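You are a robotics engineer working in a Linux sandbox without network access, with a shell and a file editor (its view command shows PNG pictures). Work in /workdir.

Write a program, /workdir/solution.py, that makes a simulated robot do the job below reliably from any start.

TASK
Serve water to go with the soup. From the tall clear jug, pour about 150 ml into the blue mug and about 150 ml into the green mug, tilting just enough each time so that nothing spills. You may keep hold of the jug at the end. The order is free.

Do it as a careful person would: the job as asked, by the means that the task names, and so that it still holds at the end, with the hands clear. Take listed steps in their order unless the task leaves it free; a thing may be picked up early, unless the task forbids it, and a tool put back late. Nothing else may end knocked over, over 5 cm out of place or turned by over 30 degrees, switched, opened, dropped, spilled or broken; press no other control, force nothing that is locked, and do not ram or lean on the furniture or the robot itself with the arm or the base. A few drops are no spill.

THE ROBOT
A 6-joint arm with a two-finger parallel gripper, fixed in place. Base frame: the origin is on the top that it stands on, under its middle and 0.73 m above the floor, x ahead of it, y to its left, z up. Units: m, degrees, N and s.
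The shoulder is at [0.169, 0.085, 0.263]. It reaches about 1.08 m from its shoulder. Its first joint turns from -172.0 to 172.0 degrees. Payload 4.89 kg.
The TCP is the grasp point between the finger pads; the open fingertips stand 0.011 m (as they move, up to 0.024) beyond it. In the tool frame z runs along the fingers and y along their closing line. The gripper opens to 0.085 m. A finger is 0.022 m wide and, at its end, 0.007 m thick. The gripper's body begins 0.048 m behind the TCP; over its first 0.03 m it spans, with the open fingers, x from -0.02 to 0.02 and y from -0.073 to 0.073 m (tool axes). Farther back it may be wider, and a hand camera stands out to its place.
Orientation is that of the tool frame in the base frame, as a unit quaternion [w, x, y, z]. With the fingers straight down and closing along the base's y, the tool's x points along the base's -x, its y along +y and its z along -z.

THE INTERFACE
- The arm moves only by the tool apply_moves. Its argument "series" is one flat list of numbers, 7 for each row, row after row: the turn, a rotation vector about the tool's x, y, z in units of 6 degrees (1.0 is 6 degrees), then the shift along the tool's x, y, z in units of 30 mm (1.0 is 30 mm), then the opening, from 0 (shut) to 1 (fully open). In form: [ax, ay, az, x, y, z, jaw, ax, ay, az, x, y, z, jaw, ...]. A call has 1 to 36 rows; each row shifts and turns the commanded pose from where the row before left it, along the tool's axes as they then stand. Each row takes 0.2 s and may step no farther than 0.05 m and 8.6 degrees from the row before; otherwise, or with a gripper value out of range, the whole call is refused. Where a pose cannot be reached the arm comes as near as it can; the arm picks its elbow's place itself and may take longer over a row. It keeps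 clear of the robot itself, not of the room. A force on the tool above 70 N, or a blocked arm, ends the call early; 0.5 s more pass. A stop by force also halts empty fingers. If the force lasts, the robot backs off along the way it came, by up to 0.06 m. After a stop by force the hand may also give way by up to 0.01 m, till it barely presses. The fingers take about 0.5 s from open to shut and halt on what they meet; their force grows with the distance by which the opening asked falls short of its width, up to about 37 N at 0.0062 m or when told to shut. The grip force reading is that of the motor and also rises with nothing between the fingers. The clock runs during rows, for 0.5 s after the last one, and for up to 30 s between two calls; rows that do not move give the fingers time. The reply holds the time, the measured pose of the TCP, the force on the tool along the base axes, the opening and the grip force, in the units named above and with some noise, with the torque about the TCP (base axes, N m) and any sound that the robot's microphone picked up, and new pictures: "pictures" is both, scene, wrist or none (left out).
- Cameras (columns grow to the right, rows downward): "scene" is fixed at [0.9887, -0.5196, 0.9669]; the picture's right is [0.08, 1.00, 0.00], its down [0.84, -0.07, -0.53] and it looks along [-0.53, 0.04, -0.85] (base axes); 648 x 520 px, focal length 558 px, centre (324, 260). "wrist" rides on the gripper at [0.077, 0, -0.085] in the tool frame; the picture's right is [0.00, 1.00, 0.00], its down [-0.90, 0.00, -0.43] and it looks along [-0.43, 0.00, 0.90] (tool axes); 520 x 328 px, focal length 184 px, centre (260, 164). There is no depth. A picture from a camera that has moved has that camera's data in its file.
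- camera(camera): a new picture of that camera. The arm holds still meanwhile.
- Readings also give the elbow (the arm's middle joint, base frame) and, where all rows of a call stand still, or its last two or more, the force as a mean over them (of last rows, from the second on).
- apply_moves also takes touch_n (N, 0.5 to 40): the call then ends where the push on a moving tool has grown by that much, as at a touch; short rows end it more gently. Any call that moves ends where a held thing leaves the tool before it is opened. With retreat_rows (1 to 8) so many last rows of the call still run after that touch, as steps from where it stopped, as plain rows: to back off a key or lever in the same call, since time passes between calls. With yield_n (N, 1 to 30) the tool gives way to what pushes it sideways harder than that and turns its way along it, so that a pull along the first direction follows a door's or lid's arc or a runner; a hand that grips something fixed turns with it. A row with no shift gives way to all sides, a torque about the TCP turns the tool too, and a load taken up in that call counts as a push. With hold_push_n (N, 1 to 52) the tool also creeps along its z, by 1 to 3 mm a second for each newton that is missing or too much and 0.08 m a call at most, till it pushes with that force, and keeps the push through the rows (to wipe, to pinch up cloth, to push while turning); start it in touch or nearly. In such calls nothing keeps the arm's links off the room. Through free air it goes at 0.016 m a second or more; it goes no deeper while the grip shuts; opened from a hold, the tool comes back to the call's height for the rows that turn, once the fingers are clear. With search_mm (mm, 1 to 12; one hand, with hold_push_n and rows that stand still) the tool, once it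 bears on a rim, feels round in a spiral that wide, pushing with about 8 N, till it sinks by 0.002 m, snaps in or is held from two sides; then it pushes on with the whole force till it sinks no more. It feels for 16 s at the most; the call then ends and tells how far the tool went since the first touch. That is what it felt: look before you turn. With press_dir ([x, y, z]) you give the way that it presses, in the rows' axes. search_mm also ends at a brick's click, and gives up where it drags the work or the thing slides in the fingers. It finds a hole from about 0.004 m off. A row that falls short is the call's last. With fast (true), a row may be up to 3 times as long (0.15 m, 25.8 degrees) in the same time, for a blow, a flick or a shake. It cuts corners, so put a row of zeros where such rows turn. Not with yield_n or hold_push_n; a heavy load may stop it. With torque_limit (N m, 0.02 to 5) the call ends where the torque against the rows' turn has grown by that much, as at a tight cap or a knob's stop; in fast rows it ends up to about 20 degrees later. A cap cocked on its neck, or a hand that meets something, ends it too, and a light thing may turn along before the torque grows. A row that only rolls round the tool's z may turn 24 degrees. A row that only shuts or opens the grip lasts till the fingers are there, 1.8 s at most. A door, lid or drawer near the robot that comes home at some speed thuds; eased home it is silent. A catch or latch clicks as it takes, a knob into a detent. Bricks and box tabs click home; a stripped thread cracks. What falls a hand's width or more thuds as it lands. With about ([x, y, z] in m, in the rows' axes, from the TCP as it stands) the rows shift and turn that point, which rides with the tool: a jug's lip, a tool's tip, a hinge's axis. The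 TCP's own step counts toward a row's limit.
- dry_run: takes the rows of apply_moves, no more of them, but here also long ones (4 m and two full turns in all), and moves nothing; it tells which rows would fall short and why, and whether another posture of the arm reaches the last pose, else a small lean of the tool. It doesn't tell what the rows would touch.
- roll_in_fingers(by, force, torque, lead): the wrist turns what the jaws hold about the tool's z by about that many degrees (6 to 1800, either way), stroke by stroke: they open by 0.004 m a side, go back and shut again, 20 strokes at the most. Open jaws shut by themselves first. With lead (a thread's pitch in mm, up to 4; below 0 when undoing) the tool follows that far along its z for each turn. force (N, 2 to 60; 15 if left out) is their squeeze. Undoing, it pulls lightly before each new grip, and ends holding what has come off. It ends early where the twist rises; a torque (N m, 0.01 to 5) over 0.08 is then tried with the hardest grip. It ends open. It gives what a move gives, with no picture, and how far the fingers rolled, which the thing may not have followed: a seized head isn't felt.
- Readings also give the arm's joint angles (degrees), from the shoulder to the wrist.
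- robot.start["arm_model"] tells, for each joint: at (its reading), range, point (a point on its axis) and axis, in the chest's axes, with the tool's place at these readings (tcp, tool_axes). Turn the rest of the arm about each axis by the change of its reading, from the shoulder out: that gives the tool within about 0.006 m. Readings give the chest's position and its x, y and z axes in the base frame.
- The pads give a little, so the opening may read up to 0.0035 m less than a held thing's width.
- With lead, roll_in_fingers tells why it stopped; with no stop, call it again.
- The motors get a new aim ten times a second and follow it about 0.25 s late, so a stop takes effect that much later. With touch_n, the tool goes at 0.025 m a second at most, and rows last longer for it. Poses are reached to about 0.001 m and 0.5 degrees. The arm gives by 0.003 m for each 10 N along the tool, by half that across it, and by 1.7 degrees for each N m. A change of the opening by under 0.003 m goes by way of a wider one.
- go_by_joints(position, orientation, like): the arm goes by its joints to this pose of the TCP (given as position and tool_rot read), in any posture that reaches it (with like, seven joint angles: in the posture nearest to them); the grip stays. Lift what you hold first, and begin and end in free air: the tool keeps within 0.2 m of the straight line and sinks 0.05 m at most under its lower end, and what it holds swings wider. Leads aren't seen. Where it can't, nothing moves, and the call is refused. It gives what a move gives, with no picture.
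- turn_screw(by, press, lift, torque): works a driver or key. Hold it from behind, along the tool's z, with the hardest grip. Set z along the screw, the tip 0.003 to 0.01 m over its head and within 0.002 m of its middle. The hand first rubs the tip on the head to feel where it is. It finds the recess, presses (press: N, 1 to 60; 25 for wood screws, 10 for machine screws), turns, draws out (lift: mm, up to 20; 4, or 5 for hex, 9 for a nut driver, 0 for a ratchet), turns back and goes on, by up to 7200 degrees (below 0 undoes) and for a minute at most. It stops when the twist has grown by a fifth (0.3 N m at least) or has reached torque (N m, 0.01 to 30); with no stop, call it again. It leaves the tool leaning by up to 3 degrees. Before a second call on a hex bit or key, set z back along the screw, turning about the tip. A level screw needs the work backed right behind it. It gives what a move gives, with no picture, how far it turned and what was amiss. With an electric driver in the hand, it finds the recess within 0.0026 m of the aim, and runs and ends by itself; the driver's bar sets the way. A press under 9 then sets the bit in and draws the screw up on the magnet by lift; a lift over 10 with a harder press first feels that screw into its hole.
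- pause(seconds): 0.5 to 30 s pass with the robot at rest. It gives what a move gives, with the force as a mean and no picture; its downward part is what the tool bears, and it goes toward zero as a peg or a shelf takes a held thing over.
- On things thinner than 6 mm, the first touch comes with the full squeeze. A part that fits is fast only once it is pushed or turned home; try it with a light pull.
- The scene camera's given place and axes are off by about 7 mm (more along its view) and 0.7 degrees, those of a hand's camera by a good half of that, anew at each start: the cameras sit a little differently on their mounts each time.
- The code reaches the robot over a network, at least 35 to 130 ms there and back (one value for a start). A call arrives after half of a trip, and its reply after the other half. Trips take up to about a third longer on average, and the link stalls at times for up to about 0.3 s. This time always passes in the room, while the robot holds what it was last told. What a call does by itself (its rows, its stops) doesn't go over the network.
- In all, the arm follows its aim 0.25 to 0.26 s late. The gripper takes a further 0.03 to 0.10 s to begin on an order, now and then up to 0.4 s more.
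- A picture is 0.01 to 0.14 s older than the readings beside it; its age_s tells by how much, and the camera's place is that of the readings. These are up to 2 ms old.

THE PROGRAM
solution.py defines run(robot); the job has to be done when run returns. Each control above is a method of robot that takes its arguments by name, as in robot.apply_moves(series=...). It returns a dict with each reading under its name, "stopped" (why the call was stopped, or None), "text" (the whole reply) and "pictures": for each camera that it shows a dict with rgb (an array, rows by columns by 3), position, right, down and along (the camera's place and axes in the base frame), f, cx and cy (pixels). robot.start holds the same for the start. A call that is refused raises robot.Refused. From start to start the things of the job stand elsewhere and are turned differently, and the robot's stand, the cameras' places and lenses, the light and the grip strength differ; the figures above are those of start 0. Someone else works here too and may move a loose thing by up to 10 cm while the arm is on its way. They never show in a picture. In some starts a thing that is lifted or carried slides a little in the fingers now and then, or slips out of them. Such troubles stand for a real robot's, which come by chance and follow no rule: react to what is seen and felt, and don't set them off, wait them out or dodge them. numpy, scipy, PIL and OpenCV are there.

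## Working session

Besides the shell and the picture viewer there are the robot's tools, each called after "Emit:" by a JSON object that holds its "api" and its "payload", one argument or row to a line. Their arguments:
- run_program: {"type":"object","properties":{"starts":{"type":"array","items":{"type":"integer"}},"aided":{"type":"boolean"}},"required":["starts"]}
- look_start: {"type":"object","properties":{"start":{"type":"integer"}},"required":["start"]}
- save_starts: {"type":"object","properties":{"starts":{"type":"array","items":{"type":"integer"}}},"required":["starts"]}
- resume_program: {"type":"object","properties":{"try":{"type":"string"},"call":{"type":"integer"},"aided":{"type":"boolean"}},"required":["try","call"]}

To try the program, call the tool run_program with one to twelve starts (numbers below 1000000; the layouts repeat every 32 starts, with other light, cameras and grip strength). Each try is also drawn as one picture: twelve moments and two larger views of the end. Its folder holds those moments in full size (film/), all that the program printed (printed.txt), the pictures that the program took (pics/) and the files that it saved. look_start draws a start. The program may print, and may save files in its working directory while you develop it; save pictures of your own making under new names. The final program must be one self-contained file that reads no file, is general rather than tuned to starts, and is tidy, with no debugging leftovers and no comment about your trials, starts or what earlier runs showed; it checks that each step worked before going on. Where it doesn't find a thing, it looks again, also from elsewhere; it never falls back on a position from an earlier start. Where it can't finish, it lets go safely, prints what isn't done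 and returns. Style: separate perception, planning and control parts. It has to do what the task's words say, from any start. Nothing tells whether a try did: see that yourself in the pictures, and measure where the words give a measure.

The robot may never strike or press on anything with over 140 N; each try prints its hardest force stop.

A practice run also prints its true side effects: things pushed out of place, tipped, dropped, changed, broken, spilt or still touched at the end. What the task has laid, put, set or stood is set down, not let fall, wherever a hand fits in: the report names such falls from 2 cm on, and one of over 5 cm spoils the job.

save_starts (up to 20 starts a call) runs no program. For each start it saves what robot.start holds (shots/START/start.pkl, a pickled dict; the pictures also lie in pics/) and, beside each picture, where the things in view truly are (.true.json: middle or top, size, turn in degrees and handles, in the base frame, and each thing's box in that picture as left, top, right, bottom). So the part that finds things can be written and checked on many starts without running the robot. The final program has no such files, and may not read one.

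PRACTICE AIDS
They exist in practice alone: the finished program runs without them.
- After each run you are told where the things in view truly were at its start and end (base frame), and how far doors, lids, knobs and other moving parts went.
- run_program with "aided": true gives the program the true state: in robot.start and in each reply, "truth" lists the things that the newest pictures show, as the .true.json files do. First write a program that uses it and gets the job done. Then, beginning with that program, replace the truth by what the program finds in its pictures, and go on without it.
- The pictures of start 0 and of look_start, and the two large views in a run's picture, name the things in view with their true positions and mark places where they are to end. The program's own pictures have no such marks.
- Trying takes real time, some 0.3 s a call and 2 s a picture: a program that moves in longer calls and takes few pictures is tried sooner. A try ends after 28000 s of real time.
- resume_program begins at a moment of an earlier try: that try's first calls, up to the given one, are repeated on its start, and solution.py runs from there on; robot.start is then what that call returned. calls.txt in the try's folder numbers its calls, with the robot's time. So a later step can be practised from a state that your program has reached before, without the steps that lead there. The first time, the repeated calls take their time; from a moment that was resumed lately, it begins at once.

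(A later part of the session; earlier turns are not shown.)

```bash
cd /workdir && cat src/30_planning.py; cat dev/head.py dev/lib.py
```

```text
# ======================================================================================================
# Planning
# ======================================================================================================

@dataclass(frozen=True, eq=False)
class Grip:
    """A way of holding the jug's handle."""
    pose: np.ndarray        # the tool in the jug's frame
    branch: int             # the side to which the wrist is bent
    pours: bool             # firm enough to pour with
    tilt: float             # the jug's tilt while it is carried
    lift: float             # the height of its foot while it is carried
    gap: float              # the finger gap on the handle


HOOK_POINT = np.array([0.105, 0.0, 0.140])


def hooks():
    """One finger through the loop from either side, the hand level and its camera up."""
    return [Grip(frame(HOOK_POINT, side * Y, Z) @ shift(0.005 * Z), branch, True, 44.0, 0.125, 0.015)
            for side in (-1, 1) for branch in (-1, 1)]


def pinches():
    """The top of the handle between the pads: the jug hangs just off the table, to be turned or moved."""
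    return [Grip(shift((0.072 + 0.0003 * max(lean, 0), 0, 0.183)) @ turn(Y, -lean) @ frame(0 * Z, -Z, side * X)
                 @ shift(0.006 * Z), 1, False, 26.0, 0.010, 0.022)
            for lean in (0, 12, -15, 22, -30, -45) for side in (-1, 1)]


def tipped(stand, tilt, lift=0.0):
    """The jug that stood at this pose, rolled over its front edge toward the spout and raised by lift."""
    tilt, lift = np.broadcast_arrays(np.asarray(tilt, float), lift)
    ahead = Jug.FOOT * (1 - np.cos(np.radians(tilt)))
    return stand @ shift((Jug.depth(tilt) + lift)[..., None] * Z - ahead[..., None] * X) @ turn(Y, -tilt)


def roll_tilt(grip):
    """The tilt at which the jug leaves and meets the table."""
    return min(grip.tilt, 34.0)


def raised(stand, grip, share):
    """The jug on its way up from its front edge (share 0) to where it is carried (share 1)."""
    return tipped(stand, np.interp(share, (0, 0.5), (roll_tilt(grip), grip.tilt)), share * grip.lift)


def pouring(mug, yaw, tilt):
    """The jug with its lip over the mug; the lip comes down as the jug is tilted."""
    tilt = np.asarray(tilt, float)
    drop = Jug.depth(tilt) + place(turn(Y, -tilt), Jug.LIP[None])[..., 0, 2]
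    height = np.maximum(drop + np.interp(tilt, (44, 64), (0.125, 0.068)), Mug.HEIGHT + 0.03)
    return shift(mug) @ turn(Z, yaw) @ shift(0.008 * X + height[..., None] * Z) @ turn(Y, -tilt) @ shift(-Jug.LIP)


def carried(a, b, swing=None, pivot=HOOK_POINT, step=0.016, angle=3.5):
    """The jug's poses from a to b, gently: it swings about the vertical while the pivot goes straight."""
    if swing is None:
        swing = wrap(bearing(b[:3, 1]) - bearing(a[:3, 1]))
    start, end = place(a, pivot[None])[0], place(b, pivot[None])[0]
    rest = rotation_between(turn(Z, swing) @ a, b)
    rows = max(np.linalg.norm(end - start) / step, abs(swing) / angle, np.linalg.norm(rest) / 1.5)
    t = ease(int(np.pi / 2 * rows) + 4)
    poses = shift(start + t[:, None] * (end - start))
    poses[:, :3, :3] = ((turn(Z, t * swing) @ a)[:, :3, :3]
                        @ Rotation.from_rotvec(t[:, None] * rest, degrees=True).as_matrix())
    return poses @ shift(-pivot)


class Room:
    """What stands where, as distances that spheres (x, y, z, radius) keep from it."""

    def __init__(self, world, arm):
        grid = self.grid = world.grid
        self.cylinders = [(*centre[:2], Tumbler.RADIUS + 0.003, Tumbler.HEIGHT) for centre in world.tumblers]
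        for centre in world.mugs.values():
            self.cylinders += [(*centre[:2], Mug.RADIUS + 0.002, Mug.HEIGHT), (*centre[:2], Mug.REACH, 0.08)]
        self.cylinders.append((*arm.MAST, 2.0))
        levels = np.arange(32) * grid.cell
        solid = ndimage.grey_dilation(world.clutter, size=3)[..., None] > levels + 0.005
        self.field = ndimage.distance_transform_edt(~solid, sampling=grid.cell) if solid.any() else solid + 1.0
        self.plate = arm.PLATE
        self.inland = ndimage.distance_transform_edt(world.table, sampling=grid.cell)

    def distance(self, spheres):
        """The least distance from the things on the table and the robot's stand, for each set of spheres."""
        points, radii = spheres[..., :3], spheres[..., 3]
        cells = np.concatenate([self.grid.index(points), points[None, ..., 2] / self.grid.cell])
        least = ndimage.map_coordinates(self.field, cells, order=1, mode="nearest") - self.grid.cell / 2
        for cylinder in self.cylinders:
            least = np.minimum(least, cylinder_distance(points, *cylinder))
        outside = np.maximum(self.plate[0] - points, points - self.plate[1])
        least = np.minimum(least, np.linalg.norm(np.maximum(outside, 0), axis=-1))
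        return (least - radii).min(axis=-1)

    def from_edge(self, points):
        """How far the points lie inside the table's edge."""
        return ndimage.map_coordinates(self.inland, self.grid.index(points), order=1)


def cylinder_distance(points, x, y, radius, height):
    out, over = np.hypot(points[..., 0] - x, points[..., 1] - y) - radius, points[..., 2] - height
    return np.hypot(np.maximum(out, 0), np.maximum(over, 0)) + np.minimum(np.maximum(out, over), 0)


def distance_between(a, b):
    """The least distance between two sets of spheres."""
    apart = np.linalg.norm(a[..., :, None, :3] - b[..., None, :, :3], axis=-1)
    return (apart - a[..., :, None, 3] - b[..., None, :, 3]).min(axis=(-1, -2))


@dataclass(frozen=True, eq=False)
class Move:
    """The jug is taken with this grip from where it stands and set down at another pose."""
    grip: Grip
    goal: np.ndarray
    swing: float


class Planner:
    """Chooses grips, places and headings by a cost that is 0 with room to spare and infinite without room."""
    MARGIN = 0.010
    APPROACH = 0.06
    TRAVEL_Z = 0.38
    HULL = Jug.hull()

    def __init__(self, arm, world):
        self.arm, self.world, self.room = arm, world, Room(world, arm)
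        self.column = chain(arm.shoulder - 0.13 * Z, arm.shoulder, 0.075, 3)
        self._headings = {}

    # ---- costs of paths (..., poses, 4, 4) ----

    def joint_slack(self, q, straightest=18.0):
        """Degrees that are left to the joints' limits and to the postures in which the arm loses a freedom."""
        to_limits = np.minimum(q - self.arm.limits[:, 0], self.arm.limits[:, 1] - q).min(axis=-1) - 3.0
        to_straight = np.minimum(q[..., 2] - 14.0, 90.0 - straightest - np.abs(np.abs(q[..., 4]) - 90.0))
        return np.nan_to_num(np.minimum(to_limits, to_straight), nan=-1.0)

    def clearance(self, q, held=None, stand=None):
        """The room that is left round the arm and the held jug, with the jug standing at stand if it isn't held."""
        upper, fore, wrist, hand = self.arm.spheres(q)
        limbs = np.concatenate([fore, wrist, hand], axis=-2)
        body = np.concatenate([upper, np.broadcast_to(self.column, upper.shape[:-2] + self.column.shape)], axis=-2)
        rooms = [self.room.distance(limbs), (limbs[..., 2] - limbs[..., 3]).min(axis=-1),
                 distance_between(hand, body), distance_between(wrist, self.column),
                 distance_between(hand[..., 3:, :], fore)]
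        if held is not None:
            jug = carry_spheres(held, self.HULL)
            rooms += [self.room.distance(jug), distance_between(jug[..., ::3, :], np.concatenate([body, fore], -2))]
        if stand is not None:
            local = carry_spheres(np.linalg.inv(stand), limbs)
            rooms.append((cylinder_distance(local, 0, 0, 0.06, Jug.HEIGHT) - local[..., 3]).min(axis=-1))
            rooms.append(distance_between(local, self.HULL[-5:]))
        return np.min(rooms, axis=0)

    def cost(self, tools, branch, held=None, stand=None):
        q = self.arm.joints(tools, branch)
        slack = self.joint_slack(q).min(axis=-1)
        usable = (slack > 0) & ~(np.abs(np.diff(q, axis=-2)) > 150).any(axis=(-1, -2))
        room = np.zeros(slack.shape)
        if usable.any():
            extras = [None if x is None else np.broadcast_to(x, tools.shape)[usable] for x in (held, stand)]
            room[usable] = self.clearance(q[usable], *extras).min(axis=-1) - self.MARGIN
        tight = np.maximum(1 - room / 0.025, 0) ** 2 + np.maximum(1 - slack / 18, 0) ** 2
        return np.where(room > 0, tight, np.inf)

    def carry_cost(self, jugs, grip):
        return self.cost(jugs @ grip.pose, grip.branch, held=jugs)

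    # ---- taking the jug up and setting it down ----

    def ready_pose(self, stand, grip):
        """Where the open hand waits before the handle."""
        return stand @ grip.pose @ shift(-self.APPROACH * Z)

    def overhead_pose(self, stand, grip):
        """Where the hand is clear of everything, above the ready pose and a little nearer to the robot."""
        ready = self.ready_pose(stand, grip)
        inward = unit((self.arm.shoulder - ready[..., :3, 3]) * (X + Y))
        return shift((self.TRAVEL_Z - ready[..., 2:3, 3]) * Z + (0.03 if grip.pours else 0.1) * inward) @ ready

    def handling_cost(self, stands, grip):
        """For jugs standing at these poses: the cost of coming down to the handle, tipping and lifting."""
        ready, overhead = self.ready_pose(stands, grip), self.overhead_pose(stands, grip)
        coming = np.stack([overhead + (ready - overhead) * t for t in (0, 0.5, 0.75)], axis=-3)
        entering = np.stack([overhead, ready, stands @ grip.pose], axis=-3)
        stands = stands[..., None, :, :]
        lifting = np.concatenate([tipped(stands, np.array([0, 0.5]) * roll_tilt(grip)),
                                  raised(stands, grip, np.array([0, 0.3, 0.6, 1]))], axis=-3)
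        return np.max([self.cost(coming, grip.branch, stand=stands), self.cost(entering, grip.branch),
                       self.carry_cost(lifting, grip)], axis=0)

    def places(self, near, reach=0.24, step=0.03):
        """Poses round a point at which the jug stands safely, and how far each is from that point."""
        offsets = np.arange(-reach, reach + step / 2, step)
        spots = near * (X + Y) + np.array([(x, y, 0) for x in offsets for y in offsets if np.hypot(x, y) <= reach])
        feet = carry_spheres(shift(spots), chain(0.01 * Z, 0.09 * Z, 0.06, 3))
        spots = spots[(self.room.from_edge(spots) > 0.11) & (self.room.distance(feet) > 0.02)]
        stands = (shift(spots)[:, None] @ turn(Z, np.arange(0.0, 360.0, 15.0))).reshape(-1, 4, 4)
        return stands, np.linalg.norm((stands[:, :3, 3] - near)[:, :2], axis=1)

    def set_down(self, jug, grip):
        """A place for the jug that is now carried at this pose, or None."""
        stands, far = self.places(place(jug, np.array([[0, 0, 0.06]]))[0], reach=0.45, step=0.04)
        swing = np.abs(wrap(bearing(stands[:, :3, 1]) - bearing(jug[:3, 1])))
        stands, effort = stands[swing < 80], (far / 0.5 + swing / 150)[swing < 80]
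        for chunk in np.array_split(np.argsort(effort), len(effort) // 250 + 1):
            costs = effort[chunk] + 2 * self.handling_cost(stands[chunk], grip)
            for k in cheapest(costs, 5):
                if self.carry_cost(carried(jug, raised(stands[chunk[k]], grip, 1.0)), grip) < np.inf:
                    return stands[chunk[k]]
        return None

    # ---- pouring ----

    def headings(self, colour, grip):
        """The jug's headings from which this mug can be served, and their costs."""
        key = (colour, grip.branch, round(grip.pose[1, 2]))
        if key not in self._headings:
            mug, yaws = self.world.mugs[colour], np.arange(0.0, 360.0, 10.0)
            jugs = pouring(mug, yaws[:, None], np.array([grip.tilt, 54, 64, 72, 82, 92]))
            costs = self.carry_cost(jugs, grip)
            yaws, jugs, costs = (x[costs < np.inf] for x in (yaws, jugs, costs))
            arm = np.concatenate(self.arm.spheres(self.arm.joints(jugs[:, 2] @ grip.pose, grip.branch)), axis=-2)
            sight = chain(mug + 0.05 * Z, self.world.lookout, 0.03, 30)
            self._headings[key] = yaws, costs + 0.7 * (distance_between(arm, sight) < 0)
        return self._headings[key]

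    def heading_for(self, colour, jug, grip):
        """The heading for pouring into this mug, with the jug now carried at this pose, or None."""
        yaws, costs = self.headings(colour, grip)
        for k in cheapest(costs + np.abs(wrap(yaws + 90 - bearing(jug[:3, 1]))) / 200, 8):
            over = pouring(self.world.mugs[colour], yaws[k], grip.tilt)
            if self.carry_cost(carried(jug, over), grip) < np.inf:
                return yaws[k]
        return None

    def can_serve(self, stand, grip, colours):
        """Whether the jug, taken up with this grip, can be brought to these mugs in turn and set down."""
        jug = raised(stand, grip, 1.0)
        for colour in colours:
            yaw = self.heading_for(colour, jug, grip)
            if yaw is None:
                return False
            jug = pouring(self.world.mugs[colour], yaw, grip.tilt)
        return self.carry_cost(carried(jug, raised(stand, grip, 1.0)), grip) < np.inf

    def pouring_grips(self, colours):
        """The grips with which all these mugs can be served, and what the worst of them costs."""
        rated = [(grip, max(self.headings(colour, grip)[1].min(initial=np.inf) for colour in colours))
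                 for grip in hooks()]
        return [(grip, cost) for grip, cost in rated if cost < np.inf]

    def pouring_grip(self, colours):
        """A grip with which the jug can be taken as it stands and poured, or None."""
        rated = self.pouring_grips(colours)
        for k in cheapest([cost + self.handling_cost(self.world.jug, grip) for grip, cost in rated], len(rated)):
            if self.can_serve(self.world.jug, rated[k][0], colours):
                return rated[k][0]
        return None

    # ---- turning and moving the jug so that it can be taken ----

    def moves(self, goals, costs):
        """The cheapest move of the jug to one of these poses, or None."""
        jug, options = self.world.jug, []
        shorter = wrap(bearing(goals[:, :3, 0]) - bearing(jug[:3, 0]))
        for grip in pinches() + hooks():
            taking = self.handling_cost(jug, grip)
            if taking == np.inf:
                continue
            totals = taking + costs + self.handling_cost(goals, grip)
            for k, long_way in itertools.product(cheapest(totals, 25), (0, 1)):
                swing = shorter[k] - long_way * 360 * np.sign(shorter[k])
                options.append((totals[k] + abs(swing) / 300, Move(grip, goals[k], swing)))
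        for k in cheapest([total for total, _ in options], len(options)):
            move = options[k][1]
            if self.carry_cost(self.move_path(jug, move)[::2], move.grip) < np.inf:
                yield move

    def move_path(self, stand, move):
        grip = move.grip
        return carried(raised(stand, grip, 1.0), raised(move.goal, grip, 1.0), move.swing, grip.pose[:3, 3])

    def relocation(self, colours):
        """A move after which the jug can be poured, else one that brings it within easier reach, else None."""
        stands, far = self.places(self.world.jug[:3, 3])
        reach = np.linalg.norm((stands[:, :3, 3] - self.arm.shoulder)[:, :2], axis=1)
        for grip, cost in sorted(self.pouring_grips(colours), key=lambda rated: rated[1]):
            costs = 2 * self.handling_cost(stands, grip) + far / 0.4
            best = cheapest(costs, 300)
            for move in itertools.islice(self.moves(stands[best], costs[best]), 10):
                if self.can_serve(move.goal, grip, colours):
                    return move
        costs = np.abs(reach - 0.7) / 0.05 + np.where(far < 0.05, np.inf, 0)
        best = cheapest(costs, 600)
        return next(self.moves(stands[best], costs[best]), None)


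def cheapest(costs, count):
    """The indices of the lowest finite costs, the lowest first."""
    costs = np.asarray(costs, float)
    order = np.argsort(costs)[:count]
    return order[costs[order] < np.inf]
import pickle,time,builtins,datetime
_LOG=open('out.txt','w')
def print(*a,**k): builtins.print(*a,file=_LOG,flush=True)
class A_:
    def __init__(s,robot): s.robot=robot; s.r=robot.start; s.aim=tool_pose(s.r); s.jaw=1.0; s.log=[s.r]; s.M=ArmModel(s.r)
    def note(s,r): s.r=r; s.log.append(r); return r
    def follow(s,poses,jaw=None,**kw):
        if jaw is not None: s.jaw=jaw
        for i in range(0,len(poses),36):
            ser=[]
            for T in poses[i:i+36]:
                ser+=[*(rotation_between(s.aim,T)/6),*(s.aim[:3,:3].T@(T[:3,3]-s.aim[:3,3])/0.03),s.jaw]; s.aim=T
            r=s.note(s.robot.apply_moves(series=[float(x) for x in ser],**kw))
            if r['stopped']: print('STOP',r['stopped']); s.aim=tool_pose(r); return False
        return True
    def line(s,T,step=0.03,**kw): return s.follow(straight(s.aim,T,step),**kw)
    def hold(s,n,**kw): return s.follow([s.aim]*n,**kw)
    def go(s,T,br):
        q=s.M.joints(T,br)
        try: r=s.note(s.robot.go_by_joints(position=T[:3,3].tolist(),orientation=np.roll(Rotation.from_matrix(T[:3,:3]).as_quat(),1).tolist(),like=np.insert(q,2,0).tolist()))
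        except s.robot.Refused as e: print('refused',e,q.round()); return False
        s.aim=tool_pose(r)
        if np.abs(joint_readings(r)-q).max()>3: print('other posture',q.round(),joint_readings(r))
        return True
def things(r):
    out=[]
    for t in r['truth']:
        if t['name'] in('mug','water jug'): out.append((np.array(t['centre'])*[1,1,0]-(0.019 if t['name']=='mug' else 0.028)*heading(t['yaw']),t['yaw'],t))
    return out
import sys,pickle,json,glob,time
sys.path.insert(0,'/workdir/dev')
for _f in sorted(glob.glob('/workdir/src/*.py')): exec(compile(open(_f).read(),_f,'exec'))
from vis import hcat,save
def truth_of(things):
    out={}; mugs=[]
    for t in things:
        if t['name']=='mug': mugs.append((np.array(t['centre'])*[1,1,0]-0.019*heading(t['yaw']),t['yaw']))
        if t['name']=='water jug': out['jug']=(np.array(t['centre'])*[1,1,0]-0.0238*heading(t['yaw']),t['yaw'])
    out['mugs']=mugs
    return out
def shot(s):
    st=pickle.load(open(f'/workdir/shots/{s}/start.pkl','rb'))
    return st,truth_of(json.load(open(glob.glob(f'/workdir/shots/{s}/pics/*scene.true.json')[0]))['things'])
def load(run): return pickle.load(open(f'/workdir/runs/{run}/log.pkl','rb'))
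def survey_of(L,n=8):
    V=[]
    for r in L[1:]:
        for k,p in r.get('pictures',{}).items():
            V.append(View(k,p))
        if sum(v.name=='wrist' for v in V)>=n and any(v.name=='scene' for v in V): break
    return V
RUNS10=[f'010_start{s}' for s in (8,61,35,4,13,45,0,9,12,14,18,21)]
RUNS9=[f'009_start{s}' for s in (3,4,7,8,13,26,29,34,35,36,45,61)]
def dots(im,px,col=(0,255,0),r=0,scale=1):
    for p in px:
        cv2.circle(im,(int(round((p[0]+0.5)*scale-0.5)),int(round((p[1]+0.5)*scale-0.5))),r,col,-1)
import os
def calibrated(run):
    L=load(run); V=survey_of(L,8 if run[:3]=='010' else 6); f=f'/tmp/cal_{run}.pkl'
    if not os.path.exists(f): pickle.dump(calibrate(V,Grid((-0.1,-1.2),(1.1,0.1),0.002)),open(f,'wb'))
    m=pickle.load(open(f,'rb'))
    for v in V: v.pose=v.stated@m[v.name]
    return L,V,m
def true_jug(r,guess=None):
    """jug pose from the truth; roll about its x axis from the bounding data"""
    j=[t for t in r['truth'] if t['name']=='water jug'][0]
    c,h=np.array(j['centre']),np.array(j['handles'][0]); C,H=np.array([0.0238,0,0.105]),np.array([0.1048,0,0.134])
    def pose(v): return shift(v[:3])@turn(Z,v[3])@turn(Y,-v[4])@turn(X,v[5])
    def res(v):
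        T=pose(v); p=place(T,np.array([C,H]))
        return np.r_[(p[0]-c)/0.0004,(p[1]-h)/0.0004,(np.degrees(np.arccos(np.clip(T[2,2],-1,1)))-j['tilt'])/0.4,wrap(bearing(T[:3,0])-j['yaw'])/0.4,v[5]/1.5]
    return pose(least_squares(res,np.r_[c-[0,0,0.08],j['yaw'],j['tilt'],0.]).x)
def inhand(run):
    L,V,m=calibrated(run)
    return [(r,View('wrist',r['pictures']['wrist'],m['wrist']),true_jug(r)) for r in L if 'wrist' in r.get('pictures',{}) and 0.005<r['finger_gap']<0.019]
```

```bash
cd /workdir && cat dev/q1.py dev/q2.py dev/q3.py dev/q4.py dev/e8.py dev/e9.py dev/lay.py; ls /tmp/*.pkl; ls v
```

```text
from lib import *
fine=Grid((-0.3,-1.3),(1.15,0.15),0.002); grid=Grid((-0.3,-1.3),(1.15,0.15),0.01)
def world_of(run):
    L,V,m=calibrated(run); tr=truth_of(L[0]['truth']); table,h=map_table(V,fine,grid)
    tb=[c for c,s in find_tumblers(V,fine) if s>0.17]; J=shift(tr['jug'][0])@turn(Z,tr['jug'][1]); mugs=dict(zip(('blue','green'),[m for m,_ in tr['mugs']]))
    known=[(c,0.10) for c in mugs.values()]+[(c,0.075) for c in tb]+[(J[:3,3],0.10),(place(J,0.08*X[None])[0],0.06)]
    return World(grid,table,clutter_of(grid,table,h,known),J,mugs,tb,[v for v in V if v.name=='scene'][0].eye)
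if __name__=='__main__':
    W={run:world_of(run) for run in RUNS10}; pickle.dump(W,open('/tmp/worlds.pkl','wb')); tiles=[]
    for run,w in W.items():
        im=cv2.applyColorMap((w.clutter/0.17*255).astype(np.uint8),cv2.COLORMAP_VIRIDIS)[...,::-1].copy(); im[~w.table]//=2
        im=cv2.resize(im,None,fx=2,fy=2,interpolation=0)
        for c in list(w.mugs.values())+w.tumblers+[w.jug[:3,3]]: dots(im,grid.index(c+ring(0.04,0,30)).T[:,::-1],(255,0,0),0,2)
        tiles.append(im); print(run,np.round(w.tumblers,2)[:,:2].tolist())
    save(np.vstack([np.hstack(tiles[i:i+4]) for i in (0,4,8)]),'../v/a.jpg')
from lib import *
from p4 import errs,fine,grid
import __main__,warnings; __main__.World=World; __main__.Grid=Grid; warnings.simplefilter('ignore')
W=pickle.load(open('/tmp/worlds.pkl','rb')); ref=W['010_start35']; out={}
g=Grid((-0.3,-1.3),(1.15,0.15),0.005)
def cloth(V):
    A=[]
    for v in V:
        w=np.percentile(v.rgb,90,axis=(0,1)); c=v.rgb/w; p=(((c[...,0]-c[...,1])/(c[...,0]+0.05)>0.2)&(c[...,2]>c[...,1]*1.05)&(c[...,0]>0.5)).astype(np.float32)
        m=np.clip(cv2.GaussianBlur(v.sample(p,g.points),(0,0),2.5)*10,0,1)
        A.append(np.where(v.sample(v.open,g.points)>0.9,m,np.nan))
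    return np.nanmedian(A,axis=0)
R=cloth(calibrated('010_start35')[1])
for s in range(32):
    st,tr=shot(s); V=[View(k,p) for k,p in st['pictures'].items()]; C=cloth(V)
    offs=[np.array([i,j,0])*0.03536 for i in range(-3,3) for j in range(-3,3) if (i+j)%2==0]
    E=lambda o: np.nanmean((np.roll(R,np.round(o[:2]/0.005).astype(int),(0,1))-C)**2)
    o=min(offs,key=E); k=np.round(o[:2]/0.01).astype(int)
    out[s]=World(grid,np.roll(ref.table,k,(0,1)),ndimage.shift(ref.clutter,k,order=0,mode='nearest'),shift(tr['jug'][0])@turn(Z,tr['jug'][1]),dict(zip(('blue','green'),[m for m,_ in tr['mugs']])),[c+o for c in ref.tumblers],V[0].eye if V[0].name=='scene' else V[1].eye)
    print(s,k,end=' | ')
pickle.dump(out,open('/tmp/w32.pkl','wb'))
from lib import *
import __main__; __main__.World=World; __main__.Grid=Grid
W=pickle.load(open('/tmp/w32.pkl','rb')); arm=ArmModel(shot(0)[0])
def name(g):
    if g.pours: return 'hook%s%+d'%('R' if g.pose[1,2]<0 else 'L',g.branch)
    return 'pinch%+.0f/%+d'%(np.degrees(np.arcsin(g.pose[0,2])),np.sign(g.pose[0,0]))
def desc(J):
    d=J[:3,3]-arm.shoulder*[1,1,0]; return 'D%.2f rel%4.0f'%(np.linalg.norm(d),wrap(bearing(J[:3,0])-bearing(d)))
for s in map(int,sys.argv[1:]) if len(sys.argv)>1 else range(32):
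    w=W[s]; t=time.time(); o='%2d %s'%(s,desc(w.jug)); cols=['blue','green']
    for it in range(4):
        P=Planner(arm,w)
        if it==0: o+=' edge %.2f'%P.room.from_edge(w.jug[None,:3,3])[0]+' pour:'+','.join('%s %.1f'%(name(g),c) for g,c in P.pouring_grips(cols))
        g=P.pouring_grip(cols)
        if g is not None:
            o+=' => %s %.2f'%(name(g),P.handling_cost(w.jug,g)); 
            jug=raised(w.jug,g,1.)
            for c in cols: y=P.heading_for(c,jug,g); jug=pouring(w.mugs[c],y,g.tilt); o+=' y%d'%wrap(y)
            sd=P.set_down(jug,g); o+=' down '+(desc(sd) if sd is not None else 'NONE'); break
        m=P.relocation(cols)
        if m is None: o+=' FAIL'; break
        o+=' -> %s sw%4.0f mv%.2f %s'%(name(m.grip),m.swing,np.linalg.norm(m.goal[:3,3]-w.jug[:3,3]),desc(m.goal)); w=replace(w,jug=m.goal)
    print(o,'%.0fs'%(time.time()-t),flush=True)
from lib import *
import __main__; __main__.World=World; __main__.Grid=Grid
W=pickle.load(open('/tmp/w32.pkl','rb')); arm=ArmModel(shot(0)[0])
def why(P,tools,br,held=None,stand=None):
    s=P; q=arm.joints(tools,br)
    if np.isnan(q).any(): return 'reach'+str(np.isnan(q[:,2]).astype(int))
    upper, fore, wrist, hand = arm.spheres(q)
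    limbs=np.concatenate([fore,wrist,hand],-2); body=np.concatenate([upper,np.broadcast_to(s.column,upper.shape[:-2]+s.column.shape)],-2)
    R=dict(fore=s.room.distance(fore),wrist=s.room.distance(wrist),hand=s.room.distance(hand),table=(limbs[...,2]-limbs[...,3]).min(-1),handbody=distance_between(hand,body),wristcol=distance_between(wrist,s.column),handfore=distance_between(hand[...,3:,:],fore))
    if held is not None:
        jug=carry_spheres(held,s.HULL); R.update(jug=s.room.distance(jug),jugarm=distance_between(jug,np.concatenate([body,fore],-2)))
    if stand is not None:
        local=carry_spheres(np.linalg.inv(stand),limbs); R.update(stand=(cylinder_distance(local,0,0,0.06,0.21)-local[...,3]).min(-1),strap=distance_between(local,s.HULL[-5:]))
    o=['%s[%d] %.0f'%(k,v.argmin(),v.min()*1000) for k,v in R.items() if v.min()<0.022]
    lim=np.minimum(q-arm.limits[:,0],arm.limits[:,1]-q)
    o+=['q%d=%.0f'%(j+1,q[lim[:,j].argmin(),j]) for j in range(6) if lim[:,j].min()<8]
    if q[:,2].min()<20:o.append('elbow %.0f'%q[:,2].min())
    if (np.abs(np.abs(q[:,4])-90)>68).any(): o.append('q5 %.0f'%q[np.abs(np.abs(q[:,4])-90).argmax(),4])
    if (np.abs(np.diff(q,axis=0))>150).any(): o.append('jump')
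    return ' '.join(o) or 'ok'
if __name__=='__main__':
  for s in (2,5,3,13):
    w=W[s]; P=Planner(arm,w); g=hooks()[0]; print('layout',s,w.mugs['green'].round(2))
    for yaw in range(-60,100,20):
        jugs=pouring(w.mugs['green'],yaw,np.array([44,54,64,72,82,92])); print('  ',yaw,why(P,jugs@g.pose,-1,jugs))
  for s in (1,5,8,11,16,26,27):
    w=W[s]; P=Planner(arm,w); print('layout',s)
    for k,g in enumerate(hooks()+pinches()):
        J=w.jug
        if np.isnan(arm.joints(J@g.pose,g.branch)).any(): continue
        r,o=P.ready_pose(J,g),P.overhead_pose(J,g); lift=np.concatenate([tipped(J,np.array([0,0.5])*roll_tilt(g)),raised(J,g,np.array([0,0.3,0.6,1]))])
        c=why(P,np.array([o+(r-o)*t for t in(0,0.5,0.75)]),g.branch,stand=J)
        if 'table' in c or k>=4 and k%2==1: continue
        print('  ',k,'come:',c,'| enter:',why(P,np.array([o,r,J@g.pose]),g.branch),'| lift:',why(P,lift@g.pose,g.branch,lift))

def run(robot):
    A=A_(robot)
    try: job(robot,A)
    finally: pickle.dump(A.log,open('log.pkl','wb'))
def job(robot,A):
    M=A.M; th=things(A.r); t0=time.monotonic(); O=M.shoulder*[1,1,0]
    A.line(shift((0.42-A.aim[2,3])*Z)@A.aim)
    mid=np.mean([bearing(t[0]-O) for t in th]); out=heading(mid); left=heading(mid+90)
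    for rad,lat,side,lean in [(0.42,0.10,1,0),(0.62,0.10,1,0),(0.82,0.08,1,15),(0.82,-0.08,-1,15),(0.62,-0.10,-1,0),(0.42,-0.10,-1,0)]:
        T=frame(O+rad*out+lat*left+0.38*Z,-Z+np.tan(np.radians(lean))*out,side*left)
        if A.go(T,1): A.hold(1,pictures='wrist')
    A.hold(1,pictures='scene')
    c,yaw,_=things(A.r)[0]; b=bearing(c-O); out=heading(b); left=heading(b+90)
    for side in(-1,1):
        for lean in range(0,50,5):
            T=frame(c+0.21*Z,-Z+np.tan(np.radians(lean))*out,side*left)@shift((-0.045,0,-0.13))
            q=M.joints(T,1)
            if not np.isnan(q).any() and q[2]>25: break
        if A.go(T,1): A.hold(1,pictures='wrist')
    A.line(shift(0.08*Z-0.1*out)@A.aim)
    J=shift(c)@turn(Z,yaw); relyaw=wrap(yaw-b)
    def rel(tag):
        j=things(A.r)[0][2]; K=np.linalg.inv(tool_pose(A.r)@np.linalg.inv(G)); hd,cc=place(K,np.array([j['handles'][0],j['centre']])); d=hd-cc
        print(tag,'t',A.r['time'],'tilt',j['tilt'],'yaw',j['yaw'],'foot',j['foot_top_z'][0],'rel %.1f'%np.degrees(np.arctan2(d[2],d[0])-np.arctan2(.029,.081)),'F',A.r['mean force'],'T',A.r['wrist_torque'],'gap',A.r['finger_gap'],A.r['finger_force'],'dh',((hd-[.109,0,.134])*1000).round(),'dc',((cc-[.028,0,.105])*1000).round(),'real %d'%(time.monotonic()-t0))
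    def tip(J,t,lift):
        t=np.asarray(t,float)
        return J@shift((Jug.depth(t)+lift)[...,None]*Z-(0.052*(1-np.cos(np.radians(t))))[...,None]*X)@turn(Y,-t)@G
    if abs(relyaw)<50:
        best=None
        for lean in (0,5,10,15,20,25):
          for cam in(-1,1):
            G=shift((0.078,0,0.182))@turn(Y,-lean)@frame(np.zeros(3),-Z,cam*X)@shift(0.003*Z)
            turns=[tip(shift(c)@turn(Z,yaw+(90-relyaw)*s),26,0.008) for s in np.linspace(0,1,10)]
            q=M.joints(np.array([J@G,shift(0.06*Z)@J@G@shift(-0.05*Z)]+turns+[shift(c)@turn(Z,b+90)@G]),1)
            if best is None and not np.isnan(q[:2]).any() and q[:2,2].min()>15 and np.abs(np.diff(q[:-1,5])).max()<60 and np.abs(q[:-1,5]).max()<170: best=G,lean,cam
        if best is None: print('no pinch'); return
        G=best[0]; print('lean,cam',best[1:])
        pre=J@G@shift(-0.05*Z)
        if not A.go(shift(0.06*Z)@pre,1): return
        A.line(pre,jaw=0.6,pictures='wrist'); A.line(J@G,step=0.01,touch_n=6); A.hold(1,jaw=0.35); A.hold(5,jaw=0,pictures='wrist'); rel('shut')
        for a,e in [(0,13),(13,26)]: A.follow(tip(J,np.linspace(a,e,9)[1:],0)); A.hold(3); rel('tip')
        A.line(tip(J,26,0.012),step=0.004); A.hold(3,pictures='wrist'); rel('lift')
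        c2=c+min(0,0.80-np.linalg.norm(c-O))*out+0.03*left
        Js=[shift(c+(c2-c)*s)@turn(Z,yaw+(90-relyaw)*s) for s in ease(30)]
        for part in(Js[:15],Js[15:]): A.follow([tip(K,26,0.012) for K in part]); A.hold(3); rel('turn')
        J=Js[-1]; A.line(tip(J,26,0),step=0.004); A.hold(3); rel('touch')
        for a,e in [(26,13),(13,0)]: A.follow(tip(J,np.linspace(a,e,9)[1:],0)); A.hold(3); rel('down')
        A.hold(1,jaw=0.35); A.hold(3,jaw=0.6); rel('open'); A.line(A.aim@shift(-0.06*Z),step=0.015); A.line(shift(0.06*Z)@A.aim,pictures='both')
        print('aimed',c2.round(3),wrap(b+90),'is',things(A.r)[0][:2])
        return
    G=shift((0.106,0,0.128))@turn(Y,8)@frame(np.zeros(3),-Y,Z)@shift(0.006*Z)
    pre=J@G@shift(-0.08*Z)
    if np.isnan(M.joints(J@G,-1)).any() or not A.go(shift(0.22*Z)@pre,-1): print('no grasp'); return
    A.line(shift(0.1*Z)@pre,jaw=0.45,pictures='wrist'); A.line(pre,pictures='both')
    A.line(J@G,step=0.01,touch_n=6); A.hold(1,jaw=0.25); A.hold(5,jaw=0,pictures='wrist'); rel('shut')
    for a,e in [(0,18),(18,36)]: A.follow(tip(J,np.linspace(a,e,9)[1:],0.002)); A.hold(3); rel('tip')
    A.follow([tip(J,36+9*s,0.002+0.13*s) for s in ease(18)]); A.hold(3,pictures='wrist'); rel('high')
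    def pose(back,t,up):
        K=shift(-back*out)@tip(J,t,0.132); n=K[:3,3]
        return shift(n)@turn(heading(yaw),-up)@shift(-n)@K
    cur=np.array([0,45,0.])
    for up in(0,8):
        for k in range(3):
            for goal in ([0.25,45,up],[0.25,62,up],[0.05,45,up]):
                goal=np.array(goal,float); A.follow([pose(*(cur+(goal-cur)*s)) for s in ease(25)]); cur=goal; A.hold(12,pictures='wrist'); rel('up%d tz %.2f'%(up,A.aim[2,2]))
    goal=np.array([0,45,0.]); A.follow([pose(*(cur+(goal-cur)*s)) for s in ease(15)]); A.hold(1,pictures='both')
def rows(a,poses,jaw=1.0):
    ser=[]
    for T in poses:
        ser+=[*(rotation_between(a,T)/6),*(a[:3,:3].T@(T[:3,3]-a[:3,3])/0.03),jaw]; a=T
    return [float(x) for x in ser]
def run(robot):
    A=A_(robot); M=A.M
    A.line(shift((0.45-A.aim[2,3])*Z)@A.aim)
    def level(p,d,roll,dip=0): return frame(np.array(p),heading(d)-np.tan(np.radians(dip))*Z,Z)@turn(Z,roll)
    p=(0.5,-0.3,0.40)
    A.go(level(p,0,44),-1); A.line(level(p,0,44)); print('at',joint_readings(A.r))
    for dip in (0,0.6):
        A.line(level(p,0,44,dip))
        for d in np.arange(3,70,3.):
            t=A.r['time']; A.follow([level(p,d,44,dip)]); q=joint_readings(A.r)
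            if abs(q[4])<14: print(dip,d,q,'err',rotation_between(A.aim,tool_pose(A.r)).round(1),'dt %.1f'%(A.r['time']-t),A.r['stopped'])
        t=A.r['time']; A.follow([level(p,d,44,dip) for d in np.arange(66,-1,-2.)]); print('back',joint_readings(A.r),'dt %.1f'%(A.r['time']-t),rotation_between(A.aim,tool_pose(A.r)).round(1))
    print(robot.dry_run(series=rows(A.aim,[level(p,d,44) for d in np.arange(5,140,5.)]))['text'])
    for p in((0.35,-0.15,0.36),(0.5,-0.4,0.36)):
        A.line(level(p,-45,44))
        for roll in (0,30,44,54,64,80):
            ds=np.arange(-50,-157,-3.); P=[level(p,d,roll) for d in ds]
            r=robot.dry_run(series=rows(A.aim,P)); q=M.joints(np.array(P),-1); up,fo,wr,ha=M.spheres(q); dd=distance_between(ha[...,3:,:],fo)
            print(p,roll,r['text'][:330].replace('\n',' ')); print('   ',[(i+1,int(a),int(b*1000)) for i,(a,b) in enumerate(zip(q[:,4],dd)) if b<0.012 and a==a][:9])
    print({k:v for k,v in r.items() if k!='pictures'})
    pickle.dump(A.log,open('log.pkl','wb'))
import sys,pickle,json,glob; sys.path.insert(0,'dev')
exec(open('src/10_geometry.py').read())
def truth_of(things):
    out={}; mugs=[]
    for t in things:
        if t['name']=='mug': mugs.append((np.array(t['centre'])*[1,1,0]-0.019*heading(t['yaw']),t['yaw']))
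        if t['name']=='water jug': out['jug']=(np.array(t['centre'])*[1,1,0]-0.028*heading(t['yaw']),t['yaw'])
    out['mugs']=mugs
    return out
def shot(s):
    st=pickle.load(open(f'shots/{s}/start.pkl','rb'))
    return st,truth_of(json.load(open(glob.glob(f'shots/{s}/pics/*scene.true.json')[0]))['things'])
if __name__=='__main__':
    for s in range(32):
        st,t=shot(s); M=ArmModel(st); c,y=t['jug']; d=c-M.shoulder*[1,1,0]
        print(s,'jug',c[:2].round(2),'D %.2f brg %4.0f rel %4.0f'%(np.linalg.norm(d),bearing(d),wrap(y-bearing(d))),'mugs',[(m[0][:2].round(2).tolist(),round(float(np.linalg.norm(m[0]-M.shoulder*[1,1,0])),2)) for m in t['mugs']],'cam',np.round(st['pictures']['scene']['position'],2),'tcp',np.round(st['position'],2))
    print(M.shoulder,M.upper,M.fore,M.side,M.link,M.hand,M.limits)
/tmp/cal_009_start13.pkl
/tmp/cal_009_start26.pkl
/tmp/cal_009_start29.pkl
/tmp/cal_009_start3.pkl
/tmp/cal_009_start34.pkl
/tmp/cal_009_start35.pkl
/tmp/cal_009_start36.pkl
/tmp/cal_009_start4.pkl
/tmp/cal_009_start45.pkl
/tmp/cal_009_start61.pkl
/tmp/cal_009_start7.pkl
/tmp/cal_009_start8.pkl
/tmp/cal_010_start0.pkl
/tmp/cal_010_start12.pkl
/tmp/cal_010_start13.pkl
/tmp/cal_010_start14.pkl
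/tmp/cal_010_start18.pkl
/tmp/cal_010_start21.pkl
/tmp/cal_010_start35.pkl
/tmp/cal_010_start4.pkl
/tmp/cal_010_start45.pkl
/tmp/cal_010_start61.pkl
/tmp/cal_010_start8.pkl
/tmp/cal_010_start9.pkl
/tmp/w32.pkl
/tmp/worlds.pkl
a.jpg
j.jpg
m0.jpg
m1.jpg
m2.jpg
m3.jpg
m4.jpg
m5.jpg
```

View /workdir/start0/pics/000_scene.png

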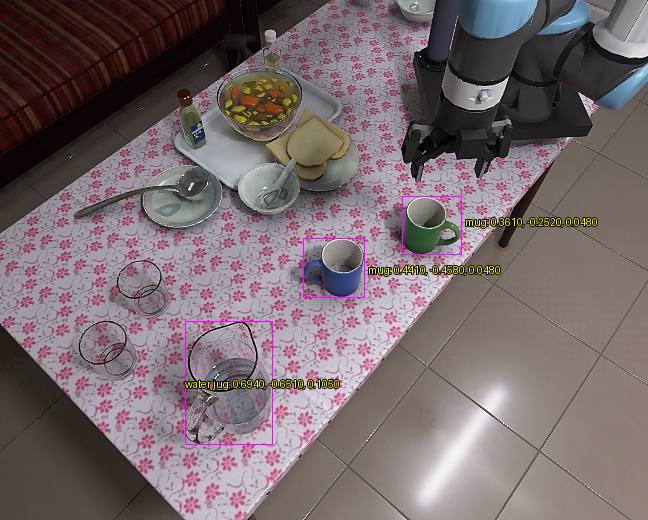

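```bash
cd /workdir && python dev/lay.py | cut -c1-150; cd dev; export OMP_NUM_THREADS=1; (timeout 550 python q3.py $(seq 0 15) > /tmp/o1.txt &  timeout 550 python q3.py $(seq 16 31) > /tmp/o2.txt; wait); cat /tmp/o1.txt /tmp/o2.txt | cut -c1-220
```

```text
0 jug [ 0.67 -0.64] D 0.88 brg  -46 rel   16 mugs [([0.44, -0.44], 0.58), ([0.35, -0.27], 0.4)] cam [ 0.99 -0.52  0.97] tcp [ 0.46 -0.29  0.34]
1 jug [ 0.74 -0.74] D 1.00 brg  -47 rel  -72 mugs [([0.55, -0.44], 0.66), ([0.4, -0.28], 0.44)] cam [ 1.07 -0.45  0.95] tcp [ 0.22 -0.49  0.37]
2 jug [ 0.62 -0.69] D 0.89 brg  -51 rel  101 mugs [([0.3, -0.43], 0.49), ([0.16, -0.26], 0.28)] cam [ 0.87 -0.84  0.88] tcp [ 0.33 -0.55  0.38]
3 jug [ 0.64 -0.67] D 0.88 brg  -49 rel   76 mugs [([0.43, -0.54], 0.66), ([0.21, -0.27], 0.31)] cam [ 0.97 -0.09  0.81] tcp [ 0.07 -0.57  0.43]
4 jug [ 0.48 -0.73] D 0.84 brg  -60 rel  106 mugs [([0.57, -0.49], 0.71), ([0.38, -0.42], 0.53)] cam [ 0.21 -1.03  0.9 ] tcp [-0.   -0.54  0.44]
5 jug [ 0.73 -0.66] D 0.94 brg  -44 rel  165 mugs [([0.4, -0.47], 0.58), ([0.25, -0.14], 0.24)] cam [ 1.1  -0.71  0.84] tcp [ 0.32 -0.41  0.34]
6 jug [ 0.62 -0.77] D 0.95 brg  -54 rel   65 mugs [([0.4, -0.29], 0.44), ([0.22, -0.34], 0.38)] cam [ 0.68 -1.06  0.92] tcp [ 0.24 -0.47  0.37]
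7 jug [ 0.42 -0.69] D 0.77 brg  -62 rel  118 mugs [([0.54, -0.41], 0.63), ([0.39, -0.26], 0.42)] cam [ 0.02 -1.15  1.09] tcp [ 0.24 -0.37  0.41]
8 jug [ 0.45 -0.69] D 0.79 brg  -60 rel  104 mugs [([0.35, -0.5], 0.57), ([0.23, -0.31], 0.35)] cam [0.8  0.05 0.79] tcp [ 0.45 -0.44  0.4 ]
9 jug [ 0.66 -0.63] D 0.87 brg  -46 rel   31 mugs [([0.39, -0.46], 0.57), ([0.33, -0.29], 0.4)] cam [ 0.42 -0.93  0.93] tcp [ 0.48 -0.03  0.35]
10 jug [ 0.64 -0.58] D 0.82 brg  -45 rel -118 mugs [([0.47, -0.47], 0.62), ([0.27, -0.15], 0.25)] cam [ 0.76 -0.73  0.97] tcp [ 0.4  -0.29  0.42]
11 jug [ 0.76 -0.72] D 1.01 brg  -46 rel   87 mugs [([0.68, -0.54], 0.82), ([0.52, -0.36], 0.59)] cam [ 0.91 -0.01  0.77] tcp [ 0.08 -0.49  0.41]
12 jug [ 0.66 -0.58] D 0.83 brg  -44 rel  -37 mugs [([0.35, -0.68], 0.74), ([0.32, -0.23], 0.35)] cam [ 0.93 -0.64  0.94] tcp [ 0.34 -0.52  0.36]
13 jug [ 0.56 -0.69] D 0.85 brg  -54 rel   94 mugs [([0.43, -0.52], 0.64), ([0.56, -0.39], 0.64)] cam [ 0.19 -1.21  1.19] tcp [ 0.08 -0.53  0.42]
14 jug [ 0.59 -0.68] D 0.87 brg  -52 rel    9 mugs [([0.55, -0.44], 0.66), ([0.36, -0.45], 0.54)] cam [ 0.48 -1.    0.89] tcp [ 0.36 -0.4   0.34]
15 jug [ 0.56 -0.53] D 0.73 brg  -46 rel  -67 mugs [([0.42, -0.67], 0.76), ([0.33, -0.38], 0.46)] cam [ 0.84 -0.37  0.87] tcp [ 0.33 -0.42  0.35]
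16 jug [ 0.42 -0.74] D 0.83 brg  -64 rel -168 mugs [([0.51, -0.58], 0.74), ([0.51, -0.37], 0.58)] cam [ 0.38 -1.08  0.76] tcp [ 0.38 -0.44  0.38]
17 jug [ 0.74 -0.73] D 1.00 brg  -47 rel  -66 mugs [([0.69, -0.5], 0.81), ([0.37, -0.3], 0.43)] cam [ 1.12 -0.67  0.92] tcp [ 0.48 -0.08  0.43]
18 jug [ 0.62 -0.58] D 0.80 brg  -46 rel   15 mugs [([0.43, -0.45], 0.58), ([0.19, -0.28], 0.3)] cam [-0.18 -0.57  0.9 ] tcp [ 0.63 -0.14  0.39]
19 jug [ 0.65 -0.58] D 0.82 brg  -44 rel   47 mugs [([0.52, -0.47], 0.66), ([0.32, -0.32], 0.41)] cam [0.54 0.23 0.83] tcp [ 0.33 -0.49  0.37]
20 jug [ 0.46 -0.64] D 0.76 brg  -58 rel -159 mugs [([0.61, -0.46], 0.72), ([0.33, -0.26], 0.38)] cam [ 0.69 -0.7   0.91] tcp [ 0.43 -0.15  0.33]
21 jug [ 0.62 -0.56] D 0.79 brg  -45 rel   17 mugs [([0.44, -0.47], 0.6), ([0.33, -0.29], 0.4)] cam [0.68 0.09 0.85] tcp [ 0.14 -0.59  0.36]
22 jug [ 0.66 -0.69] D 0.91 brg  -49 rel   55 mugs [([0.58, -0.45], 0.69), ([0.33, -0.26], 0.38)] cam [ 0.53 -0.99  0.96] tcp [ 0.56 -0.33  0.38]
23 jug [ 0.45 -0.72] D 0.82 brg  -61 rel -160 mugs [([0.54, -0.49], 0.69), ([0.43, -0.38], 0.53)] cam [ 0.71 -0.96  0.76] tcp [ 0.47 -0.24  0.37]
24 jug [ 0.52 -0.53] D 0.70 brg  -49 rel  159 mugs [([0.44, -0.34], 0.51), ([0.19, -0.28], 0.31)] cam [ 0.75 -0.76  0.82] tcp [ 0.35 -0.3   0.36]
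25 jug [ 0.65 -0.49] D 0.77 brg  -40 rel  -92 mugs [([0.35, -0.33], 0.44), ([0.17, -0.28], 0.3)] cam [ 0.97 -0.54  0.85] tcp [ 0.34 -0.49  0.38]
26 jug [ 0.6  -0.75] D 0.93 brg  -54 rel  117 mugs [([0.47, -0.52], 0.66), ([0.38, -0.34], 0.47)] cam [ 0.37 -1.07  0.91] tcp [ 0.13 -0.47  0.43]
27 jug [ 0.73 -0.69] D 0.96 brg  -46 rel -108 mugs [([0.46, -0.6], 0.72), ([0.34, -0.3], 0.41)] cam [ 0.8  -0.99  0.92] tcp [ 0.09 -0.43  0.43]
28 jug [ 0.63 -0.47] D 0.74 brg  -40 rel  -19 mugs [([0.52, -0.65], 0.8), ([0.27, -0.25], 0.33)] cam [ 1.03 -0.47  0.8 ] tcp [ 0.08 -0.57  0.34]
29 jug [ 0.56 -0.65] D 0.81 brg  -53 rel   80 mugs [([0.55, -0.42], 0.65), ([0.39, -0.5], 0.6)] cam [ 0.52 -1.02  0.8 ] tcp [ 0.2  -0.58  0.37]
30 jug [ 0.72 -0.73] D 0.98 brg  -48 rel  -81 mugs [([0.49, -0.65], 0.78), ([0.23, -0.31], 0.35)] cam [ 1.06 -0.44  0.92] tcp [ 0.33 -0.42  0.34]
31 jug [ 0.66 -0.66] D 0.89 brg  -47 rel  137 mugs [([0.44, -0.56], 0.68), ([0.35, -0.36], 0.46)] cam [ 0.98 -0.79  0.82] tcp [ 0.21 -0.45  0.35]
[6.00e-02 2.00e-04 2.63e-01] 0.4250944633512327 0.3920237990491814 0.13403634 0.09994208322823779 0.242 [[-170.  170.]
 [ -95.  112.]
 [   2.  164.]
 [ -66.  273.]
 [-170.  170.]
 [-175.  175.]]
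 0 D0.89 rel  16 edge 0.15 pour:hookR-1 0.3,hookR+1 0.1,hookL-1 0.9,hookL+1 0.3 -> pinch+22/-1 sw  75 mv0.04 D0.84 rel  91 => hookR-1 0.41 y50 y40 down D0.81 rel  91 2s
 1 D1.01 rel -72 edge 0.13 pour:hookR-1 0.1,hookR+1 0.1,hookL-1 0.8,hookL+1 0.2 FAIL 1s
 2 D0.89 rel 101 edge 0.16 pour:hookR+1 0.6,hookL+1 0.1 -> pinch-45/+1 sw  -5 mv0.19 D0.70 rel  95 -> pinch+12/-1 sw   0 mv0.11 D0.70 rel 104 -> pinch+0/-1 sw   0 mv0.11 D0.70 rel  95 -> pinch+12/-1 sw   0 mv0.11 D0.70 r
 3 D0.89 rel  76 edge 0.19 pour:hookR+1 0.1 -> pinch+22/-1 sw  33 mv0.12 D0.78 rel 105 -> pinch-30/+1 sw  15 mv0.07 D0.80 rel 124 -> pinch-45/+1 sw   0 mv0.07 D0.78 rel 120 -> pinch-45/+1 sw   0 mv0.07 D0.80 rel 124 11s
 4 D0.84 rel 105 edge 0.29 pour:hookR-1 0.0,hookR+1 0.0,hookL-1 0.0,hookL+1 0.3 -> pinch-30/+1 sw  14 mv0.03 D0.86 rel 118 => hookR-1 0.70 y60 y60 down D0.88 rel  63 2s
 5 D0.94 rel 165 edge 0.09 pour:hookR+1 0.6,hookL-1 0.7,hookL+1 0.5 FAIL 1s
 6 D0.96 rel  65 edge 0.14 pour:hookR+1 0.4,hookL+1 0.1 FAIL 0s
 7 D0.77 rel 118 edge 0.30 pour:hookR-1 0.1,hookR+1 0.2,hookL-1 0.7,hookL+1 0.9 -> pinch+0/-1 sw -26 mv0.04 D0.81 rel  91 => hookR-1 0.41 y30 y40 down D0.80 rel  61 2s
 8 D0.79 rel 104 edge 0.27 pour:hookR+1 0.7,hookL+1 0.3 FAIL 1s
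 9 D0.87 rel  31 edge 0.14 pour:hookR-1 0.2,hookR+1 0.2,hookL+1 1.1 -> pinch+22/-1 sw  60 mv0.03 D0.85 rel  90 => hookR-1 0.42 y40 y30 down D0.72 rel  89 2s
10 D0.82 rel-118 edge 0.13 pour:hookR+1 0.7,hookL-1 0.0,hookL+1 0.4 -> pinch-30/+1 sw  -2 mv0.22 D0.74 rel-105 -> pinch+0/+1 sw  45 mv0.09 D0.70 rel -53 -> pinch+0/+1 sw-105 mv0.07 D0.70 rel-164 -> pinch-15/+1 sw -30 mv0
11 D1.01 rel  86 edge 0.07 pour:hookR-1 0.3,hookR+1 0.7,hookL-1 0.0,hookL+1 1.1 FAIL 0s
12 D0.84 rel -36 edge 0.07 pour:hookR+1 0.7,hookL-1 1.7 -> pinch+12/-1 sw   6 mv0.18 D0.70 rel -22 -> pinch+12/-1 sw   0 mv0.06 D0.73 rel -25 -> pinch+0/-1 sw   0 mv0.06 D0.70 rel -22 -> pinch+12/-1 sw   0 mv0.06 D0.73 r
13 D0.85 rel  94 edge 0.24 pour:hookR+1 0.0,hookL-1 1.2 -> pinch+12/-1 sw-160 mv0.11 D0.86 rel -73 => hookL-1 0.53 y-120 y-180 down D0.47 rel-129 1s
14 D0.87 rel   9 edge 0.18 pour:hookR-1 0.0,hookR+1 0.0,hookL-1 0.1,hookL+1 0.8 -> pinch+22/-1 sw  58 mv0.00 D0.87 rel  67 => hookR-1 0.58 y30 y50 down D0.89 rel  78 1s
15 D0.73 rel -66 edge 0.15 pour:hookR-1 0.6,hookR+1 0.7,hookL-1 0.8 -> pinch+0/-1 sw 173 mv0.03 D0.75 rel 105 => hookR-1 0.33 y70 y30 down D0.61 rel 105 2s
16 D0.82 rel-168 edge 0.28 pour:hookR-1 0.0,hookR+1 0.0,hookL-1 0.0 FAIL 1s
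17 D1.00 rel -66 edge 0.08 pour:hookR-1 0.1,hookR+1 0.0,hookL-1 0.7,hookL+1 0.0 FAIL 1s
18 D0.81 rel  15 edge 0.09 pour:hookR+1 0.7,hookL+1 1.0 -> pinch+12/-1 sw  16 mv0.21 D0.71 rel  45 -> pinch+22/+1 sw -30 mv0.07 D0.70 rel  21 -> pinch+0/+1 sw  30 mv0.07 D0.71 rel  45 -> pinch+22/+1 sw -30 mv0.07 D0.70 r
19 D0.82 rel  47 edge 0.12 pour:hookR-1 0.9,hookR+1 0.7,hookL-1 0.6,hookL+1 0.5 -> pinch+0/-1 sw  42 mv0.00 D0.82 rel  89 => hookR-1 0.42 y50 y30 down D0.82 rel  75 3s
20 D0.75 rel-159 edge 0.30 pour:hookR-1 0.6,hookR+1 0.1,hookL-1 1.1,hookL+1 0.1 -> pinch-15/+1 sw-113 mv0.03 D0.78 rel  89 => hookR-1 0.43 y30 y30 down D0.56 rel  75 3s
21 D0.79 rel  17 edge 0.12 pour:hookR-1 0.9,hookR+1 0.7,hookL-1 0.5,hookL+1 0.8 -> pinch+0/-1 sw  73 mv0.00 D0.79 rel  90 => hookR-1 0.42 y50 y30 down D0.78 rel  93 2s
22 D0.91 rel  55 edge 0.11 pour:hookR-1 0.6,hookR+1 0.5,hookL-1 0.8,hookL+1 0.3 FAIL 1s
23 D0.82 rel-160 edge 0.31 pour:hookR-1 0.0,hookR+1 0.0,hookL-1 0.0,hookL+1 0.3 -> pinch-30/+1 sw-109 mv0.04 D0.83 rel  94 => hookR-1 0.44 y30 y30 down D0.86 rel  77 2s
24 D0.70 rel 159 edge 0.13 pour:hookR+1 0.0,hookL+1 0.2 -> pinch-45/+1 sw  -5 mv0.15 D0.71 rel 167 -> pinch+0/+1 sw   0 mv0.15 D0.70 rel 154 -> pinch+0/+1 sw   0 mv0.15 D0.71 rel 167 -> pinch+0/+1 sw   0 mv0.15 D0.70 rel
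25 D0.77 rel -92 edge 0.06 pour:hookR+1 1.4,hookL+1 0.1 -> pinch+0/+1 sw  -3 mv0.09 D0.70 rel -90 -> pinch-30/-1 sw   0 mv0.19 D0.70 rel -75 -> pinch+0/-1 sw   0 mv0.19 D0.70 rel -90 -> pinch-45/+1 sw   0 mv0.19 D0.70 re
26 D0.93 rel 117 edge 0.17 pour:hookR-1 0.0,hookR+1 0.0,hookL-1 0.5,hookL+1 0.1 FAIL 1s
27 D0.96 rel-108 edge 0.15 pour:hookR-1 0.1,hookR+1 0.0,hookL-1 1.4 FAIL 1s
28 D0.74 rel -19 edge 0.06 pour:hookR+1 0.9,hookL-1 0.9,hookL+1 0.6 -> pinch+0/-1 sw-136 mv0.16 D0.59 rel-150 => hookR+1 0.42 y130 y-80 down D0.49 rel -99 1s
29 D0.82 rel  79 edge 0.23 pour:hookR-1 1.0,hookR+1 0.4 -> pinch+22/-1 sw -12 mv0.07 D0.88 rel  65 => hookR-1 0.59 y30 y70 down D0.46 rel  73 2s
30 D0.98 rel -81 edge 0.10 pour:hookR+1 0.7,hookL+1 0.7 FAIL 0s
31 D0.89 rel 137 edge 0.16 pour:hookR-1 0.0,hookR+1 0.0,hookL-1 0.3 -> pinch-45/+1 sw -30 mv0.03 D0.87 rel 106 => hookR-1 0.42 y60 y40 down D0.82 rel  91 1s
```

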